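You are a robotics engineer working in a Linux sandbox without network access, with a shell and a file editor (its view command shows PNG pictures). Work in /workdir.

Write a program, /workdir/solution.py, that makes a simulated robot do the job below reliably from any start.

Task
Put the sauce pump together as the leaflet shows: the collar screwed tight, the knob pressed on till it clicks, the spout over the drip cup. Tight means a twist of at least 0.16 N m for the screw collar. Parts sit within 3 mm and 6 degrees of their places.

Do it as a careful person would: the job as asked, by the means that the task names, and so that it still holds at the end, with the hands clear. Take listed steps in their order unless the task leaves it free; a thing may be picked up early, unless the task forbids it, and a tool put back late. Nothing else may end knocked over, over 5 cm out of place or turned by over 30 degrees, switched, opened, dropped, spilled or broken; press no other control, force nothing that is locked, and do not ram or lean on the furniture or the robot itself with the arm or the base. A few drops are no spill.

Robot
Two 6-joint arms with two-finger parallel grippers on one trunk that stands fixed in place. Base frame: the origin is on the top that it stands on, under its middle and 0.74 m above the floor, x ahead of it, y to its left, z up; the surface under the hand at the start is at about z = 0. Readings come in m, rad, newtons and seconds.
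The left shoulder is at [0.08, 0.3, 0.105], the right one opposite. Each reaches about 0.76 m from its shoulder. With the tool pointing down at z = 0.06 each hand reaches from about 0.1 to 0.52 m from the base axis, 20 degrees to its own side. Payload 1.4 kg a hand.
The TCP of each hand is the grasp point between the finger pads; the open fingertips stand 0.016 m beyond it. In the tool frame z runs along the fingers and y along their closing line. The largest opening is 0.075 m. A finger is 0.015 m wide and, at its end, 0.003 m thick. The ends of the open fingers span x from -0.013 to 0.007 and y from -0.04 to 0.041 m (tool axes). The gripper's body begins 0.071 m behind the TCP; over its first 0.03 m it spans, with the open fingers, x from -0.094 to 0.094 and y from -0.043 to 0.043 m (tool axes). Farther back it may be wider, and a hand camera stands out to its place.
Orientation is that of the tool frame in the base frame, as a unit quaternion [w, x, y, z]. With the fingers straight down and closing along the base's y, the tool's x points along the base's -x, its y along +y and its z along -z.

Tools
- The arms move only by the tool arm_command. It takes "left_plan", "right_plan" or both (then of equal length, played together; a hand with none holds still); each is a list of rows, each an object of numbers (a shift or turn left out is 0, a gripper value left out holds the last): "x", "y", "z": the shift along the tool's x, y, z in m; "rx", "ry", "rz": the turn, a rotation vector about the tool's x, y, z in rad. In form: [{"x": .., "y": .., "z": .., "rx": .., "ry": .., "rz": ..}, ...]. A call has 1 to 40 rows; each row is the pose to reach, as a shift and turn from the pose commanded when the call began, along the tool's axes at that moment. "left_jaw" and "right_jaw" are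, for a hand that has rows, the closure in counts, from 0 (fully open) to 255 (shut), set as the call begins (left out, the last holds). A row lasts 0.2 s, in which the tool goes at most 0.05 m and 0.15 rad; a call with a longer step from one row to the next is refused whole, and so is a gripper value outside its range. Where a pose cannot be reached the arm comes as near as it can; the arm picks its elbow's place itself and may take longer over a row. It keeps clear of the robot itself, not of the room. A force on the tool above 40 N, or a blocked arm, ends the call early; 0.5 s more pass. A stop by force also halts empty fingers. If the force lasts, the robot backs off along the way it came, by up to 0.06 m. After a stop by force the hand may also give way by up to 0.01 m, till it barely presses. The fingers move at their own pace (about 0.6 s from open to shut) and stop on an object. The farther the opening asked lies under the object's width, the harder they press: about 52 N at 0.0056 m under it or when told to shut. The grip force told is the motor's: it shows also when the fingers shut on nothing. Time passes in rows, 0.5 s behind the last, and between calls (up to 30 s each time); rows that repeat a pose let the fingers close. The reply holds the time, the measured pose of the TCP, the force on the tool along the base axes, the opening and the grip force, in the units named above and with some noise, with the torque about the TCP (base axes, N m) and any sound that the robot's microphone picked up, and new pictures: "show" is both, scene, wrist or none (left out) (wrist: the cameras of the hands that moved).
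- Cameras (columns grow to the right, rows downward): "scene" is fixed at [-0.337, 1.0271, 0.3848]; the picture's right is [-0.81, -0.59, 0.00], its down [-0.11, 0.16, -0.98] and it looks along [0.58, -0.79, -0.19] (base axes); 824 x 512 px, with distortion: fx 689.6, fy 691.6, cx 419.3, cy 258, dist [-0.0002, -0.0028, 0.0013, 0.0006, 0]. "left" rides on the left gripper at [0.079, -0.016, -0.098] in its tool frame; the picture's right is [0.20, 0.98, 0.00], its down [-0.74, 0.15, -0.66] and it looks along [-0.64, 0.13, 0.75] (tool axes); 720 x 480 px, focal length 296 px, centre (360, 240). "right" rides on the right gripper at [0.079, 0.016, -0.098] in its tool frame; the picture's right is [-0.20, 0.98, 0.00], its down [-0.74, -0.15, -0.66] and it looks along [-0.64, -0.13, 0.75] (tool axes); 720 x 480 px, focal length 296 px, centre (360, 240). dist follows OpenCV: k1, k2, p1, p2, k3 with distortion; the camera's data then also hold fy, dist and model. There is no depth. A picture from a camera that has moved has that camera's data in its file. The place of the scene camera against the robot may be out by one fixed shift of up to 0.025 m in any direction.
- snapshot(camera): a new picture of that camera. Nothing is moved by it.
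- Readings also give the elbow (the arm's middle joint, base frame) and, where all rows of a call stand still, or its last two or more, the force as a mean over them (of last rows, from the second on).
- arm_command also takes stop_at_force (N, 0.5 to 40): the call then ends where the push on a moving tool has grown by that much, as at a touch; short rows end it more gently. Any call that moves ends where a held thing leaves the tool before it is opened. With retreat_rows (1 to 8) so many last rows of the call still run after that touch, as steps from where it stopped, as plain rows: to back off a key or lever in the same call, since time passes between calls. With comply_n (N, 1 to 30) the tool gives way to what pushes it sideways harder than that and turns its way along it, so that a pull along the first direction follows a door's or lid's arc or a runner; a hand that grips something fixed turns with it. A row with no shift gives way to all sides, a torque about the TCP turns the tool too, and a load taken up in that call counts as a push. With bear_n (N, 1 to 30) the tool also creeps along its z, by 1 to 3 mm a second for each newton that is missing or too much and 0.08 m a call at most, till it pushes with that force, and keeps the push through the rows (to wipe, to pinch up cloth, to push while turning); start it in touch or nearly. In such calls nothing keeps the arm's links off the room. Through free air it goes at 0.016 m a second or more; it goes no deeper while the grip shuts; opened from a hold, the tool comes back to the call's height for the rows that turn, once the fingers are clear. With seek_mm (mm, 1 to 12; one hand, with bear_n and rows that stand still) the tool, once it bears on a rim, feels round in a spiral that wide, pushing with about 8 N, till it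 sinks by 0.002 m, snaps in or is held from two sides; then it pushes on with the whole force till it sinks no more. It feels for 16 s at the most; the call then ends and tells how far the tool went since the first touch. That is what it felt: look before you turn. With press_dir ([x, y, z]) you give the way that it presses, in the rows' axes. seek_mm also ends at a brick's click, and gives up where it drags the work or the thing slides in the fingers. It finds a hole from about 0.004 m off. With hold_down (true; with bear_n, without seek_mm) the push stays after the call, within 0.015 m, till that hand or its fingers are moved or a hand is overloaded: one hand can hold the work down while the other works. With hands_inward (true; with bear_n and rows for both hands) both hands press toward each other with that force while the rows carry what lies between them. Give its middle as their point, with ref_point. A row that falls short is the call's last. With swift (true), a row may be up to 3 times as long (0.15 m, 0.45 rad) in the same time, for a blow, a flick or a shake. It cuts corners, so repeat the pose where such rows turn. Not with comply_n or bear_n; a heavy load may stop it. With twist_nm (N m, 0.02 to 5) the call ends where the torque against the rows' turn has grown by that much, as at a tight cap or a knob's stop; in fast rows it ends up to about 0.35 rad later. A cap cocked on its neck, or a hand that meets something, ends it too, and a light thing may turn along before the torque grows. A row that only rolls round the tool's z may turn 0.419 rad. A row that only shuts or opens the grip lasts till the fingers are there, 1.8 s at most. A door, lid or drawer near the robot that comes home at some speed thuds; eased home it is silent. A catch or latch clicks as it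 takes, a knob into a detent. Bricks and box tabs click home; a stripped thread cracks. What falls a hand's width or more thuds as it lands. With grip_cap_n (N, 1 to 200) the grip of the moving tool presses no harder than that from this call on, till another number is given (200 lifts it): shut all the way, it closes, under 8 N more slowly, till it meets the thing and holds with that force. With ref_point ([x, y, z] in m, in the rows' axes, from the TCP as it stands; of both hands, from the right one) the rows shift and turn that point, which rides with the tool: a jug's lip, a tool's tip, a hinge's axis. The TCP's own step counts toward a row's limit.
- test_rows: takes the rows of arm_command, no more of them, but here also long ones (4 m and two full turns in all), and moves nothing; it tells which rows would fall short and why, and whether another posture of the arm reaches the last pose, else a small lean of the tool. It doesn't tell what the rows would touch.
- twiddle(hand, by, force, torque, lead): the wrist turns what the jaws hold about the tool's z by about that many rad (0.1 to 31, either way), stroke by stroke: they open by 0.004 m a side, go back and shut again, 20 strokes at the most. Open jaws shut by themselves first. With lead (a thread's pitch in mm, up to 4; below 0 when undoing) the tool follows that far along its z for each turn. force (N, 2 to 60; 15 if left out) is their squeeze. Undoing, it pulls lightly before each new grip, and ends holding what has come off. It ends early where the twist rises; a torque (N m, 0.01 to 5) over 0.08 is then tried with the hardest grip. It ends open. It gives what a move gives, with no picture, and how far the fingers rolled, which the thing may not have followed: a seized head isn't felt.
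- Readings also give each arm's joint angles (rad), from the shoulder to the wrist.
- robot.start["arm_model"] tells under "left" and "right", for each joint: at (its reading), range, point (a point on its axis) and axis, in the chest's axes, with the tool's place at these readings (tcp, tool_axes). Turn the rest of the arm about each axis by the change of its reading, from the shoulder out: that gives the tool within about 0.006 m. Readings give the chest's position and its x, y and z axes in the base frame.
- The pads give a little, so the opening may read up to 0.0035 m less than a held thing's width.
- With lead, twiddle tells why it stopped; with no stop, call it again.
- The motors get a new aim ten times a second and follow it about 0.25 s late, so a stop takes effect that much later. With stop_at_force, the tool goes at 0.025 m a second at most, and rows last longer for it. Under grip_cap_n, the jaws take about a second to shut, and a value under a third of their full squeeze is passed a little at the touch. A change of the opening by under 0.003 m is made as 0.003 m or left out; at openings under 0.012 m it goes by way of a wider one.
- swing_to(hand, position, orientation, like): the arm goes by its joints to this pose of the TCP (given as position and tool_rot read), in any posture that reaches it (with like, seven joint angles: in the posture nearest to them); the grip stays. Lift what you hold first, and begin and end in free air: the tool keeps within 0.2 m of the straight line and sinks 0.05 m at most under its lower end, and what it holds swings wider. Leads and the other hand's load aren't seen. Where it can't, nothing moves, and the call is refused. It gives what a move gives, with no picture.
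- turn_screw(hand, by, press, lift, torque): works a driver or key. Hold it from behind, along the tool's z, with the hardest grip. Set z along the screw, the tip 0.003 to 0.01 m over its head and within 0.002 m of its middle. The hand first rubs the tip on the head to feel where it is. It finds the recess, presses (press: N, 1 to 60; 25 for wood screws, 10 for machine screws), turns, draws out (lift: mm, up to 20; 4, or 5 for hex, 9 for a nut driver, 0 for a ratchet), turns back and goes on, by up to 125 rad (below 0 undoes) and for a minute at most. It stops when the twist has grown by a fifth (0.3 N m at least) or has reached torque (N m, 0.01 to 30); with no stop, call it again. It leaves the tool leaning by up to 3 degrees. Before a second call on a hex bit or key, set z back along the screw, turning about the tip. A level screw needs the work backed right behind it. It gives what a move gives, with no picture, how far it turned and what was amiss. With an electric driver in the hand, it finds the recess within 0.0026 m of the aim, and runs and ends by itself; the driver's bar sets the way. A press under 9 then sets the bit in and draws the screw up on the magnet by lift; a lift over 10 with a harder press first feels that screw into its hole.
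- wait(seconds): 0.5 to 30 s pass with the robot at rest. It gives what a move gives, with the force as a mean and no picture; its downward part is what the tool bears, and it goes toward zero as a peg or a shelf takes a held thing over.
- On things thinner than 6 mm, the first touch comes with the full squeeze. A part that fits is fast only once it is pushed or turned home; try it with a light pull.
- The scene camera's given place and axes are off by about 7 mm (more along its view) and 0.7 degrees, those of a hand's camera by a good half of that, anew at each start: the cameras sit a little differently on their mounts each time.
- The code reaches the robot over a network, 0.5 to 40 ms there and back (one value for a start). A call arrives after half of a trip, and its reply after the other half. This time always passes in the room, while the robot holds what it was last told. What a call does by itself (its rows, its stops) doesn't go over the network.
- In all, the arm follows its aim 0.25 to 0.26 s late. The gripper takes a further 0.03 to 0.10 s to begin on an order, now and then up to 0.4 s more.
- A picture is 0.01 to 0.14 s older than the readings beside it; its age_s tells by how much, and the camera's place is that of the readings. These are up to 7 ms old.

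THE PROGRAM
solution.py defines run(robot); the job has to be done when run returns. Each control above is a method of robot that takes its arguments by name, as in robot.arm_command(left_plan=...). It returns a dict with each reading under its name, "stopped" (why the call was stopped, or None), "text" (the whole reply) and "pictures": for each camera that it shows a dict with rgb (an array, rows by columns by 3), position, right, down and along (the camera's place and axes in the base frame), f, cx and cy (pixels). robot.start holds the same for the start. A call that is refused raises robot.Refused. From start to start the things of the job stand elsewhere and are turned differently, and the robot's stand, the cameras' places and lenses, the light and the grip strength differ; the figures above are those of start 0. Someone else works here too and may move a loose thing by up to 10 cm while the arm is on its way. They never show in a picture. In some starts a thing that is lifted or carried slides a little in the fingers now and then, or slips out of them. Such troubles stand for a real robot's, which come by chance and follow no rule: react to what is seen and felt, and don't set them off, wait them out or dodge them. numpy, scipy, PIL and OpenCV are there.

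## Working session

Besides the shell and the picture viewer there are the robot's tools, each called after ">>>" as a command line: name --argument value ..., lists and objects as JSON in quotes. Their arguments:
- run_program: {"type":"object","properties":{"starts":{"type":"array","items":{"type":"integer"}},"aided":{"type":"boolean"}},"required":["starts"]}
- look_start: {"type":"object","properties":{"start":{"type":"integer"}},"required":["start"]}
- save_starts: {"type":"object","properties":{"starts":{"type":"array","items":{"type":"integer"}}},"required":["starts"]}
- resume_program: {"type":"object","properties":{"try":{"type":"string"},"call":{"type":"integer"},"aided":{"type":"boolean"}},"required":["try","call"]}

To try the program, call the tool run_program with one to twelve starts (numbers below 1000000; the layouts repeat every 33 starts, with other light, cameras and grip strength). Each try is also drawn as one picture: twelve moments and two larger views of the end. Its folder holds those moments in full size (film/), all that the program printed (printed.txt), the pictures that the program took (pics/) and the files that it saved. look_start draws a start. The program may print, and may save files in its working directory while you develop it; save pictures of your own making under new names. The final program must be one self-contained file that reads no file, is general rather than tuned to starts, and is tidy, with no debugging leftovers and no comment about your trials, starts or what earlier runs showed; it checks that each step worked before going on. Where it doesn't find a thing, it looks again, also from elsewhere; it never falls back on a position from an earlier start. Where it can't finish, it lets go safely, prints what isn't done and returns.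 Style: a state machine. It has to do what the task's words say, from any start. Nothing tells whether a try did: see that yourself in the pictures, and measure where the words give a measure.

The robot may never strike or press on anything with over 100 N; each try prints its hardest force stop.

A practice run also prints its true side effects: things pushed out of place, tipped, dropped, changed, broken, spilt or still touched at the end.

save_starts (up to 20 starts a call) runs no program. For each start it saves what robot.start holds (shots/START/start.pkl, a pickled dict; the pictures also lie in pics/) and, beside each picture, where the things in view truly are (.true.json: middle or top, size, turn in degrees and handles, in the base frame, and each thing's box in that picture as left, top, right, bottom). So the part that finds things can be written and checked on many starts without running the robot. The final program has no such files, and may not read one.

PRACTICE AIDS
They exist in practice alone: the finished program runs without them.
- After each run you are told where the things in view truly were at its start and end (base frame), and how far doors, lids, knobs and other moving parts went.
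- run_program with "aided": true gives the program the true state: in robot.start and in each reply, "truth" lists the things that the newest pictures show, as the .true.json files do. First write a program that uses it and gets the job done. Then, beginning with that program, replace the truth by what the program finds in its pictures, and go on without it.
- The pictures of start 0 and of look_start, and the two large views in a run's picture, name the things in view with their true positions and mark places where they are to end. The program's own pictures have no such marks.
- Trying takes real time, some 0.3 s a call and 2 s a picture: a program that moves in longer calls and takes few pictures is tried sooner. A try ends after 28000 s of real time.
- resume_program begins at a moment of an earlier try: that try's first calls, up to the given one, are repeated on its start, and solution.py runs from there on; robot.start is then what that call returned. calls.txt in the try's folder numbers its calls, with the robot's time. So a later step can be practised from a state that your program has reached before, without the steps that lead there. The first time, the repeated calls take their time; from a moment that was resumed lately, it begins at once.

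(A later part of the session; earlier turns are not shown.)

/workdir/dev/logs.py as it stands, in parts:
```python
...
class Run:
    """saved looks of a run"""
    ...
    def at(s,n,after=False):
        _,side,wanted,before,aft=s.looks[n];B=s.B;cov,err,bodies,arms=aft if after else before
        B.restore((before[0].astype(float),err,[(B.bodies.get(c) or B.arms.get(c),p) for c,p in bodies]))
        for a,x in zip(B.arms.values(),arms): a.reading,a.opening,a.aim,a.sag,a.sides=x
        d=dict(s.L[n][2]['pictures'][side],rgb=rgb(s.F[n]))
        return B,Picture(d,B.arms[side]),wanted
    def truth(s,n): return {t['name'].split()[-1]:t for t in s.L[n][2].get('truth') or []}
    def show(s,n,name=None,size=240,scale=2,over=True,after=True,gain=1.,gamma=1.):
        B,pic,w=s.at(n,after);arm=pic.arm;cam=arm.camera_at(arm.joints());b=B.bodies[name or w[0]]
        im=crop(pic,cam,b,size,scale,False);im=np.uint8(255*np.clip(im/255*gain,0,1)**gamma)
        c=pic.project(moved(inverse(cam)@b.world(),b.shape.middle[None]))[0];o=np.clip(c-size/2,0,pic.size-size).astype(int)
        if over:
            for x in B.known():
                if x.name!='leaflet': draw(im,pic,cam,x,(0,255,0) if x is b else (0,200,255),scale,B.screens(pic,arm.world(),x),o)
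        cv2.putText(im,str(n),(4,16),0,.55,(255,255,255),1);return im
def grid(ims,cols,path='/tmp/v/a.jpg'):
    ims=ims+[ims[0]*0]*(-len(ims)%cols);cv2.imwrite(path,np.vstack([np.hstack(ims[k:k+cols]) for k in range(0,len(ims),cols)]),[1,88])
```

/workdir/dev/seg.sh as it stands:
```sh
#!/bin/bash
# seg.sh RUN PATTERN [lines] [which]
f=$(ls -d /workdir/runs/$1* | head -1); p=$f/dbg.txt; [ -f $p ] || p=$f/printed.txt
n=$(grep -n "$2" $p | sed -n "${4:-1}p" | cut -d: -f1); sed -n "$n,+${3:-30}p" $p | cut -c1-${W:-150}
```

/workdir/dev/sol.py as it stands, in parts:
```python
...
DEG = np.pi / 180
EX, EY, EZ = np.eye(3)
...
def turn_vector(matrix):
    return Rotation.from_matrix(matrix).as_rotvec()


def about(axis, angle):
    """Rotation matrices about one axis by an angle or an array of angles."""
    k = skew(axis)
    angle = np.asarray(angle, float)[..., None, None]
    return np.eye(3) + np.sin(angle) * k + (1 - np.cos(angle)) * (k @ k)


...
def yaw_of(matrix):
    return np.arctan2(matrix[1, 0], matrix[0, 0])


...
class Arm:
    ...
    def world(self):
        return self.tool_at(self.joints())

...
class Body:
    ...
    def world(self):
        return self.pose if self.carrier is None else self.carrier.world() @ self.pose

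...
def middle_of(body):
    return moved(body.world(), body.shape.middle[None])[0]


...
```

```bash
cd /workdir/dev; cat > x.py <<'E'
from logs import *
R=Run('020_start19');ks=[k for k in sorted(R.looks) if 144<k<200];print(ks)
for k in ks[:14]:
    B,pic,w=R.at(k,True);T=R.truth(k);c=B.bodies['cup'];b=B.bodies['base']
    if 'cup' in T:
        t=T['cup'];m=middle_of(c);print(k,'cup true',t['centre'],t['yaw'],t['tilt'],'est-true',(m-t['centre'])*1e3,'tilt',turn_vector(c.world()[:3,:3]@about(EZ,-yaw_of(c.world())))[:2]/DEG, 'base',(middle_of(b)-T['base']['centre'])*1e3 if 'base' in T else '')
grid([R.show(k,'cup',240,2) for k in (ks[0],ks[1],ks[2],ks[3],ks[5],ks[8])],3)
E
python x.py
```

```text
[145, 147, 150, 153, 156, 158, 160, 162, 167, 169, 172, 181, 186, 189, 194, 196, 198]
145 cup true [0.104, -0.041, 0.01] -112.0 0 est-true [-0.99  2.08  0.2 ] tilt [ 0.06 -0.17] base [ 1.75  0.98 -0.67]
147 cup true [0.104, -0.041, 0.01] -112.0 0 est-true [-0.98  2.13  0.32] tilt [ 0.04 -0.26] base [ 1.73  1.05 -0.69]
150 cup true [0.102, -0.041, 0.029] -112.0 0 est-true [-0.13  2.55  0.69] tilt [ 0.95 -0.23] base [ 1.74  1.07 -0.69]
153 cup true [0.247, -0.156, 0.087] -82.0 15 est-true [1.44 2.48 1.76] tilt [  6.49 -15.13] base [ 2.18  1.36 -0.55]
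156 cup true [0.199, -0.174, 0.031] -83.0 2 est-true [0.76 1.92 1.48] tilt [0.08 0.54] base [ 2.26  1.54 -0.53]
158 cup true [0.201, -0.173, 0.034] -83.0 2 est-true [ 1.23  1.18 -0.  ] tilt [ 0.63 -4.  ] base [ 2.28  1.48 -0.51]
160 cup true [0.2, -0.174, 0.033] -83.0 4 est-true [0.48 1.79 0.44] tilt [-0.64  0.19] base [ 2.28  1.43 -0.48]
162 cup true [0.2, -0.173, 0.033] -83.0 4 est-true [0.61 1.81 0.98] tilt [ 0.46 -0.12] base [ 2.28  1.42 -0.46]
167 cup true [0.201, -0.172, 0.034] -83.0 4 est-true [1.01 1.81 0.06] tilt [-0.33  0.49] base [ 2.06  1.53 -0.44]
169 cup true [0.2, -0.173, 0.034] -83.0 3 est-true [ 0.8   1.54 -0.01] tilt [ 0.12 -0.38] base [ 2.29  1.37 -0.44]
172 cup true [0.2, -0.172, 0.027] -83.0 3 est-true [ 0.45  0.97 -0.36] tilt [ 0.43 -0.34] base [ 2.36  1.31 -0.44]
181 cup true [0.199, -0.172, 0.027] -84.0 4 est-true [ 0.97  1.1  -0.19] tilt [0.21 0.02] base [ 2.36  1.31 -0.44]
186 cup true [0.246, -0.157, 0.087] -82.0 13 est-true [2.1  1.8  0.52] tilt [  5.87 -16.12] base [ 2.31  1.31 -0.42]
189 cup true [0.201, -0.173, 0.034] -84.0 4 est-true [0.73 1.79 0.34] tilt [0.09 0.02] base [ 2.31  1.4  -0.43]
```

View /tmp/v/a.jpg

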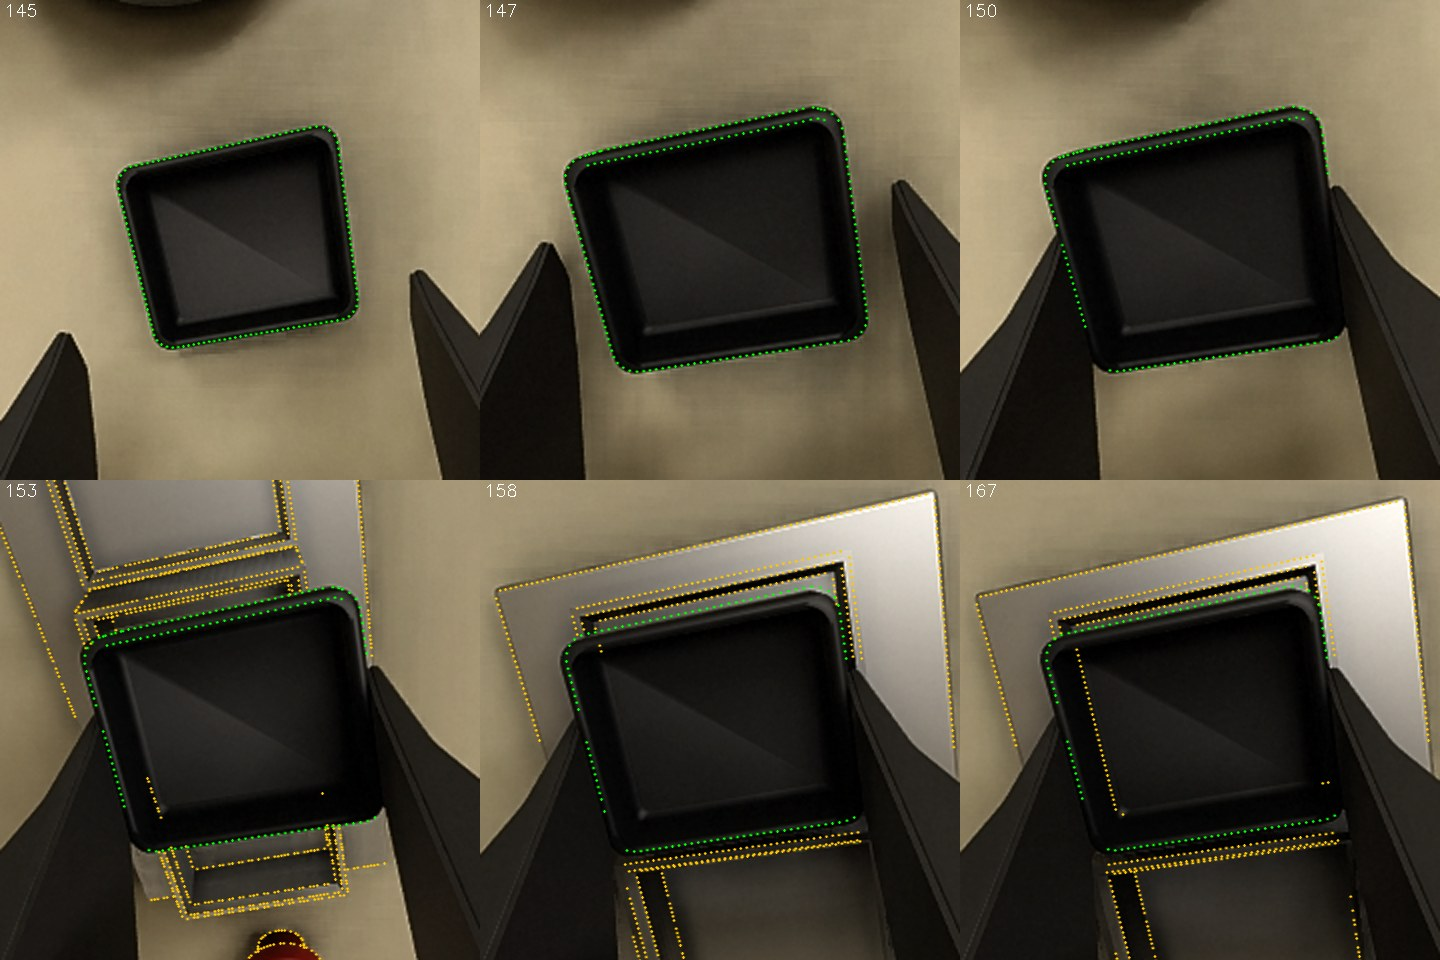

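```bash
cd /workdir; dev/seg.sh 020_start10 "  plunger " 40; dev/seg.sh 020_start8 "  spring " 50; grep -n "#\|cup r\|cup l" runs/020_start19/printed.txt | sed -n 8,40p | tr '\n' ';'
```

```text
  plunger right cost 0.3 tilt 22 relay False
523 #361 approach
   align [ 0.01 -0.98 -2.35] 0.7 spo0.37/39 plu0.65/153
   align [0.16 0.38 2.55] 0.2 spo0.42/35 plu0.60/160
531 #369 grasp
   at grip [ 0.67 -0.09 -2.47] [0.2  0.13 0.02] plu0.57/178
   at grip [-0.44  0.99 -1.34] [-0.06 -0.34  0.1 ] plu0.59/179
   opening 8.7 of 10.0 37.5
537 #374 lift
   held [ 0.07  0.4   0.84  0.47 -0.01  0.02] plu0.27/114
539 #376 carry
547 #381 insert
   align [ 6.33 11.59  7.28] 3.4 plu0.19/124 bas0.26/77 jar0.66/52 lid0.43/282 bar0.23/246 cup0.16/58
   align [ 8.83 15.15  5.8 ] 3.5 plu0.19/124 bas0.33/71 jar0.74/48 lid0.47/279 bar0.21/254 cup0.17/57
   align [ 8.8  14.47  6.05] 3.5 plu0.18/122 bas0.31/75 jar0.73/51 lid0.44/271 bar0.16/254 cup0.18/54
   align [ 9.08 13.5   5.99] 3.6 plu0.17/122 bas0.27/69 jar0.69/50 lid0.47/271 bar0.16/254 cup0.14/55
   align [-2.97 -9.45  6.21] 12.8 plu0.25/147 bas0.10/89 jar0.10/53 lid0.03/297 bar0.10/171 cup-0.06/51
   align [ 0.65 -9.49 -0.96] 5.6 plu0.25/145 bas0.10/81 jar0.05/96 lid0.02/251 bar0.02/212 cup0.02/60
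   align [ 3.05 -2.13 -1.82] 1.4 plu0.19/144 bas0.06/60 jar0.04/85 lid0.18/218 bar0.04/211 cup0.05/58
   to 38.1: 39.2 [ 4.23 -0.91] [-0.82 -1.01  0.09] 1.2 N
   to 34.1: 35.9 [5.5  2.11] [-0.05 -1.4   0.02] 0.8 N
   seen 39.2 plu0.26/141 bas0.04/48 jar0.08/89 lid0.12/196 bar0.01/145 cup0.08/55
   to 8.0: 19.9 [ 7.9  11.37] [ 2.98 -2.04  0.23] -0.8 N
   to 17.4: 24.5 [6.21 7.74] [ 2.41 -1.21 -0.44] -3.2 N
   to 22.0: 26.5 [3.4 5.1] [ 1.59 -0.72 -0.35] -2.7 N
   to 24.0: 27.6 [2.22 3.67] [ 1.06 -0.5  -0.11] -4.1 N
   to 25.1: 27.9 [1.73 2.79] [ 0.82 -0.27 -0.2 ] -4.3 N
   to 25.4: 27.9 [1.36 3.02] [ 1.1  -0.35 -0.04] -2.1 N
   to 25.4: 27.3 [1.57 2.69] [ 1.02 -0.28  0.08] -0.6 N
   to 24.8: 26.5 [1.75 3.71] [ 1.15 -0.33  0.1 ] -0.6 N
   to 24.0: 26.1 [2.12 3.62] [ 1.09 -0.3   0.26] -0.7 N
   down 24.9 plu0.04/111 jar0.05/72 lid0.14/223 bar0.07/230 cup0.25/14
Trouble in 'insert' with the plunger: it sticks on the way down
601 #412 take_up
604 #414 resume
604 #414 carry
608 #417 insert
   align [-1.06 -0.9   0.03] 1.0 plu0.15/149 jar0.67/9 lid0.57/193 bar0.38/145
   align [ 0.28  0.63 -1.03] 0.4 plu0.15/154 jar0.53/12 lid0.50/197 bar0.39/149
   to 38.1: 38.4 [0.44 0.42] [-0.09  0.13 -0.39] 0.4 N
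   to 34.1: 33.8 [-0.05  0.36] [-0.05  0.15 -0.26] 0.7 N
  spring right cost 0.8 tilt 23 relay False
402 #287 approach
   align [0.02 1.14 0.04] 0.1 hol0.37/77 plu0.71/170 spr0.43/129 rin0.55/77
411 #292 grasp
   at grip [-1.24 -0.05 -0.57] [-0.06  0.02  0.22] plu0.68/137 spr0.33/144 rin0.52/89
   opening 22.8 of 22.6 9.9
416 #295 lift
   held [ 1.91 -2.31  1.25 -1.25 -0.91 -0.82] spr0.38/99 plu0.73/138 rin0.59/88
418 #297 carry
Trouble in 'carry' with the spring: stopped in row 6 (right hand): the held thing left the tool; the commanded pose is now the measured one
421 #299 take_up
422 #300 back_away
427 #303 resume
427 #303 find_again
  found spring [  -9.82 -111.97   11.42]
446 #321 choose
  spring right cost 3.6 tilt 45 relay False
446 #321 approach
   align [-0.38  0.83 -0.28] 0.6 hol0.37/24 plu0.66/139 spr0.35/125 rin0.60/55
456 #326 grasp
   at grip [-0.91  0.57 -0.83] [-0.18 -0.05  0.34] spr0.31/128 rin0.57/50
   opening 22.8 of 22.6 11.8
461 #329 lift
   held [-0.02 -0.67 -0.59  0.06 -0.14  0.27] spr0.29/98 rin0.59/63
462 #331 carry
479 #383 insert
   align [ 0.   -0.64  2.05] 0.2 spr0.14/98 bas0.54/40 jar0.76/30 lid0.79/81 bar0.40/57
   align [ 0.34 -0.19  0.32] 2.4 spr0.24/92 bas0.60/49 jar0.76/30 lid0.78/79 bar0.55/46
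   align [-0.6  -0.2  -1.15] 2.7 spr0.22/93 bas0.60/33 jar0.75/26 lid0.77/69 bar0.61/48
   align [ 0.6  -0.21 -1.12] 4.5 spr0.29/96 bas0.57/29 jar0.69/23 lid0.74/61 bar0.62/49
   align [-0.93  1.09  0.85] 0.2 spr0.16/94 bas0.70/24 jar0.75/14 lid0.79/31 bar0.15/58 bal-0.06/12
   align [ 0.35 -0.36  1.79] 0.2 spr0.16/94 bas0.70/24 jar0.67/15 lid0.70/50 bar0.19/58 bal0.00/7
   to 100.5: 133.0 [-0.61  4.7 ] [7.97 3.23 0.36] 25.4 N
    stopped in row 21 (right hand): the force on the tool passed its limit at 45 N (the readings are from after the stop); the commanded pose is now t
    stopped in row 8 (right hand): the force on the tool passed its limit at 49 N (the readings are from after the stop); the commanded pose is now th
   align [-1.12  0.34 -9.82] 2.2 spr0.17/95 bas0.67/29 jar0.64/14 lid0.55/52 bar0.40/49
   align [ 0.89  0.56 -3.75] 3.7 spr0.21/84 bas0.68/29 jar0.65/15 lid0.69/46 bar0.31/41
   align [-1.64  0.11  1.09] 0.2 spr0.17/88 bas0.86/12 lid0.52/33 bar0.19/54
   align [ 0.28 -0.8  -0.25] 0.2 spr0.13/88 bas0.71/17 lid0.62/36 bar0.18/58
   to 100.5: 132.7 [2.84 0.72] [ 6.66  3.06 -0.1 ] 28.9 N
    stopped in row 18 (right hand): the force on the tool passed its limit at 43 N (the readings are from after the stop); the commanded pose is now t
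    stopped in row 15 (right hand): the force on the tool passed its limit at 47 N (the readings are from after the stop); the commanded pose is now t
   align [ 3.67 -1.58  7.36] 1.5 spr0.15/86 bas0.69/6 lid0.69/20 bar0.16/58
   align [-1.61 -1.91 -2.79] 1.2 spr0.18/88 bas0.81/22 lid0.52/43 bar0.38/42
   align [-0.54 -0.48 -0.7 ] 0.5 spr0.17/89 bas0.83/13 lid0.60/35 bar0.23/55
   to 100.5: 126.2 [ 0.89 -3.22] [ 4.16  2.8  -0.58] 29.7 N
    stopped in row 39 (right hand): the force on the tool passed its limit at 43 N (the readings are from after the stop); the commanded pose is now t
    stopped in row 11 (right hand): the force on the tool passed its limit at 49 N (the readings are from after the stop); the commanded pose is now t
   align [-1.35  6.01 -2.78] 7.7 spr0.17/91 bas0.86/10 lid0.74/21 bar0.27/44
   align [ 0.01 -0.39  0.34] 0.6 spr0.13/88 bar0.22/57
    stopped in row 29 (right hand): the force on the tool passed its limit at 46 N (the readings are from after the stop); the commanded pose is now t
10:117 #140 choose;11:  cup right cost 1.6 tilt 22 relay False;12:117 #140 approach;14:123 #145 grasp;17:128 #148 lift;19:130 #150 carry;20:133 #153 insert;43:172 #181 take_up;44:175 #183 resume;45:175 #183 carry;46:178 #186 insert;68:214 #212 take_up;69:217 #214 resume;70:217 #214 carry;71:220 #217 insert;86:242 #234 release;87:247 #237 check;88:247 #238 choose;89:  cup right cost 1.4 tilt 22 relay False;90:247 #238 approach;92:252 #243 grasp;96:258 #248 lift;98:260 #250 carry;99:264 #253 insert;141:349 #310 take_up;142:352 #312 resume;143:352 #312 carry;144:355 #315 insert;174:413 #354 take_up;175:416 #356 resume;176:416 #356 carry;177:419 #359 insert;192:443 #376 release;
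```

```bash
cd /workdir; ls dev dev/src; wc -l dev/src/*
```

```text
dev:
__pycache__
ba0.py
base0.py
cal10.pkl
cal2.py
cal_008_start0.pkl
cal_008_start10.pkl
cal_008_start3.pkl
cams10.pkl
devrun.py
dims.py
expl.py
fba.pkl
fba.py
fing.py
fit2_a.pkl
fit2_b.pkl
hand0.py
hand1.py
hooks.py
kin0.py
kin1.py
lag.py
lag2.py
lag3.py
lag4.py
layouts.pkl
loc.pkl
loc.py
logs.py
mba.py
mba1.pkl
mba2.pkl
mba2.py
mba3.pkl
mba3.py
mba4.pkl
mba4.py
mk.py
old_sol.py
pics.py
refit.py
rep.py
replay.py
resume.txt
rough.pkl
rough.py
seg.sh
selfc.py
show.py
sol.py
src
src_019
src_019b
surv.py
t1.py
t2.py
t_bias.py
t_cal.py
t_col.py
t_cover.py
t_cover2.py
t_fit.py
t_fit2.py
t_plan.py
t_route.py
t_search.py
t_self.py
t_spr.py
t_why.py
t_why2.py
th10.pkl
touch.py
x.py

dev/src:
a_geometry.py
b_shape.py
c_models.py
d_picture.py
e_belief.py
f_search.py
g_driver.py
h_room.py
i_planner.py
j_hands.py
k_job.py
   171 dev/src/a_geometry.py
   118 dev/src/b_shape.py
   207 dev/src/c_models.py
   122 dev/src/d_picture.py
   374 dev/src/e_belief.py
   241 dev/src/f_search.py
   131 dev/src/g_driver.py
   162 dev/src/h_room.py
   297 dev/src/i_planner.py
   216 dev/src/j_hands.py
   423 dev/src/k_job.py
  2462 total
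```

```bash
cd /workdir/dev; cat mk.py; cat hooks.py; cat devrun.py; cat logs.py; cat seg.sh
```

```text
import glob,sys
src=''.join(open(f).read() for f in sorted(glob.glob('/workdir/dev/src/*.py'))).rstrip()+'\n'
open('/workdir/dev/sol.py','w').write(src)
if len(sys.argv)>1:
    if sys.argv[1]=='final': src=''.join(l for l in src.splitlines(True) if not l.rstrip().endswith('# dbg'))
    tail='' if sys.argv[1]=='final' else "\n\nexec(open('/workdir/dev/hooks.py').read())\n"+''.join(open(f'/workdir/dev/{n}.py').read() for n in sys.argv[2:])
    open('/workdir/solution.py','w').write(src+tail)
import pickle as _pk, time as _time, traceback as _tb, resource as _rs
np.set_printoptions(precision=2,suppress=True,linewidth=170)
cv2.setNumThreads(1)
def _strip(r):
    r=dict(r);r['pictures']={k:{a:b for a,b in p.items() if a!='rgb'} for k,p in r.get('pictures',{}).items()};return r
class Recorder:
    def __init__(s,robot):
        s._r=robot;s.start=robot.start;s.Refused=robot.Refused;s.f=open('log.pkl','wb');s.n=0;s.truth={};s._put('start',{},robot.start)
    def _put(s,name,k,r):
        _pk.dump((name,k,_strip(r)),s.f);s.f.flush()
        for t in r.get('truth') or []: s.truth[t['name'].split()[-1]]=t
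    def __getattr__(s,name):
        def f(**k):
            r=getattr(s._r,name)(**k);s.n+=1;s._put(name,k,r);return r
        return f
import sys as _sys, glob as _glob, os as _os
_look=Hands.look;_choose=Job.choose
def _state(B):
    cov,err,bodies=B.saved()
    return cov.astype(np.float32),err,[(getattr(c,'name',None) or getattr(c,'side',None),p) for c,p in bodies],[(a.reading,a.opening,a.aim,a.sag,a.sides) for a in B.arms.values()]
_lf=open('looks.pkl','wb');_sf=open('states.pkl','wb')
def _logged(self,arm,*wanted):
    before=_state(self.belief);fits=_look(self,arm,*wanted)
    _pk.dump((self.driver.robot.n,arm.side,[b.name for b in wanted],before,(None,)+_state(self.belief)[1:]),_lf);_lf.flush()
    return fits
def choose(self):
    _pk.dump((self.driver.robot.n,len(self.steps),(self.belief.covariance,)+_state(self.belief)[1:]),_sf);_sf.flush();return _choose(self)
Hands.look=_logged;Job.choose=choose
def _all(path):
    f=open(path,'rb');out=[]
    while True:
        try: out.append(_pk.load(f))
        except EOFError: return out
def _job(robot):
    """a fresh job, or the one of resume.txt (RUN CALL) if the try is resumed"""
    if robot.start.get('clock',1)==0: return Job(Recorder(robot))
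    run,n=open('/workdir/dev/resume.txt').read().split();d=_glob.glob(f'/workdir/runs/{run}*')[0];n=int(n)
    L=_all(d+'/log.pkl');st=dict(L[0][2]);st['pictures']={c:dict(p,rgb=np.zeros((480,720,3),np.uint8)) for c,p in st['pictures'].items()}
    class P:
        start=st;Refused=robot.Refused
        def __getattr__(s,k): return getattr(robot,k)
    job=Job(Recorder(P()));B=job.belief
    if _os.path.exists(d+'/states.pkl'): _,left,(cov,err,bodies,arms)=[x for x in _all(d+'/states.pkl') if x[0]==n][0]
    else: left=11;cov,err,bodies,arms=[x for x in _all(d+'/looks.pkl') if x[0]==n][0][3]
    B.restore((cov.astype(float),err,[(B.bodies.get(c) or B.arms.get(c),p) for c,p in bodies]))
    for a,x in zip(B.arms.values(),arms): a.reading,a.opening,a.aim,a.sag,a.sides=x;a.aim_known=True
    job.room.open_up();job.steps=job.steps[-left:];job.surveys=1;job.begin=job.choose
    return job
STOP=None
def run(robot):
    t=_time.process_time()
    try: main(_job(robot))
    except Exception: _tb.print_exc(file=_sys.stdout)
    print('cpu %.0f s, %d MB'%(_time.process_time()-t,_rs.getrusage(0).ru_maxrss//1024))
def main(job): job.run()
import pickle,glob,json,os,sys,time
from sol import *
np.set_printoptions(precision=2,suppress=True,linewidth=170)
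cv2.setNumThreads(1)
def read(run):
    f=open(f'/workdir/runs/{run}/log.pkl','rb');out=[]
    while True:
        try: out.append(pickle.load(f))
        except EOFError: return out
def rgb(path): return cv2.imread(path)[...,::-1].copy()
def tpose(t):
    return upright(t['centre'][0],t['centre'][1],t['foot_top_z'][0],t['yaw']*DEG)
def load(run):
    """belief, pictures, truth"""
    L=read(run);st=L[0][2];B=Belief(st);files=sorted(f for f in glob.glob(f'/workdir/runs/{run}/pics/*.png'))
    files=[f for f in files if not os.path.basename(f).startswith('000')]
    P=[];T={};k=0
    for name,kw,r in L:
        for t in r.get('truth') or []: T.setdefault(t['name'].split()[-1],t)
        if 'left_position' in r:
            for a in B.arms.values(): a.read(r)
        if name=='snapshot':
            s=kw['camera'];d=dict(r['pictures'][s]);assert files[k].endswith(s+'.png'),files[k];d['rgb']=rgb(files[k]);k+=1
            P.append(Picture(d,B.arms[s]))
    return B,P,T
def draw(im,pic,camera,body,col=(0,255,0),scale=1,screens=(),origin=(0,0)):
    e=Edges(pic,camera,body.shape,body.world(),list(screens),2.5/scale*2)
    for x,y in (e.pixels+.5-origin)*scale: cv2.circle(im,(int(x*4-2),int(y*4-2)),3,col,-1,cv2.LINE_AA,2)
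def bright(pic):
    im=pic.rgb[...,::-1].copy();return cv2.convertScaleAbs(im,alpha=140/np.median(im[:150]))
def truth_pose(name,T):
    t=T[name];c=np.array(t['centre']);yaw=t['yaw']*DEG;z=t['foot_top_z'][0]
    if name=='spout':
        if t['tilt']<10:
            p=tpose(t)@pose([0,.0295,0]);p[2,3]=z+.002 if z>.003 else z;return p
    if name=='ball': return pose(c-.008*EZ)
    if name=='spring' and t['tilt']>45:
        return None
    return tpose(t)
def fitted():
    return {**pickle.load(open('/workdir/dev/fit2_a.pkl','rb')),**pickle.load(open('/workdir/dev/fit2_b.pkl','rb'))}
def crop(pic,camera,body,size,scale,over=True,screens=()):
    c=pic.project(moved(inverse(camera)@body.world(),body.shape.middle[None]))[0];o=np.clip(c-size/2,0,pic.size-size).astype(int)
    im=cv2.resize(bright(pic)[o[1]:o[1]+size,o[0]:o[0]+size],None,fx=scale,fy=scale,interpolation=cv2.INTER_CUBIC)
    if over: draw(im,pic,camera,body,scale=scale,origin=o,screens=screens)
    return im
class Run:
    """saved looks of a run"""
    def __init__(s,run):
        s.dir=glob.glob(f'/workdir/runs/{run}*')[0];s.L=read(os.path.basename(s.dir));s.looks={};f=open(s.dir+'/looks.pkl','rb')
        while True:
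            try: x=pickle.load(f);s.looks[x[0]]=x
            except EOFError: break
        st=dict(s.L[0][2]);s.B=Belief(st)
        F=sorted(glob.glob(s.dir+'/pics/*.png'),key=lambda p:int(os.path.basename(p).split('_')[0]))[3:];s.F=dict(zip([k for k,x in enumerate(s.L) if x[0]=='snapshot'],F))
    def at(s,n,after=False):
        _,side,wanted,before,aft=s.looks[n];B=s.B;cov,err,bodies,arms=aft if after else before
        B.restore((before[0].astype(float),err,[(B.bodies.get(c) or B.arms.get(c),p) for c,p in bodies]))
        for a,x in zip(B.arms.values(),arms): a.reading,a.opening,a.aim,a.sag,a.sides=x
        d=dict(s.L[n][2]['pictures'][side],rgb=rgb(s.F[n]))
        return B,Picture(d,B.arms[side]),wanted
    def truth(s,n): return {t['name'].split()[-1]:t for t in s.L[n][2].get('truth') or []}
    def show(s,n,name=None,size=240,scale=2,over=True,after=True,gain=1.,gamma=1.):
        B,pic,w=s.at(n,after);arm=pic.arm;cam=arm.camera_at(arm.joints());b=B.bodies[name or w[0]]
        im=crop(pic,cam,b,size,scale,False);im=np.uint8(255*np.clip(im/255*gain,0,1)**gamma)
        c=pic.project(moved(inverse(cam)@b.world(),b.shape.middle[None]))[0];o=np.clip(c-size/2,0,pic.size-size).astype(int)
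        if over:
            for x in B.known():
                if x.name!='leaflet': draw(im,pic,cam,x,(0,255,0) if x is b else (0,200,255),scale,B.screens(pic,arm.world(),x),o)
        cv2.putText(im,str(n),(4,16),0,.55,(255,255,255),1);return im
def grid(ims,cols,path='/tmp/v/a.jpg'):
    ims=ims+[ims[0]*0]*(-len(ims)%cols);cv2.imwrite(path,np.vstack([np.hstack(ims[k:k+cols]) for k in range(0,len(ims),cols)]),[1,88])
#!/bin/bash
# seg.sh RUN PATTERN [lines] [which]
f=$(ls -d /workdir/runs/$1* | head -1); p=$f/dbg.txt; [ -f $p ] || p=$f/printed.txt
n=$(grep -n "$2" $p | sed -n "${4:-1}p" | cut -d: -f1); sed -n "$n,+${3:-30}p" $p | cut -c1-${W:-150}
```

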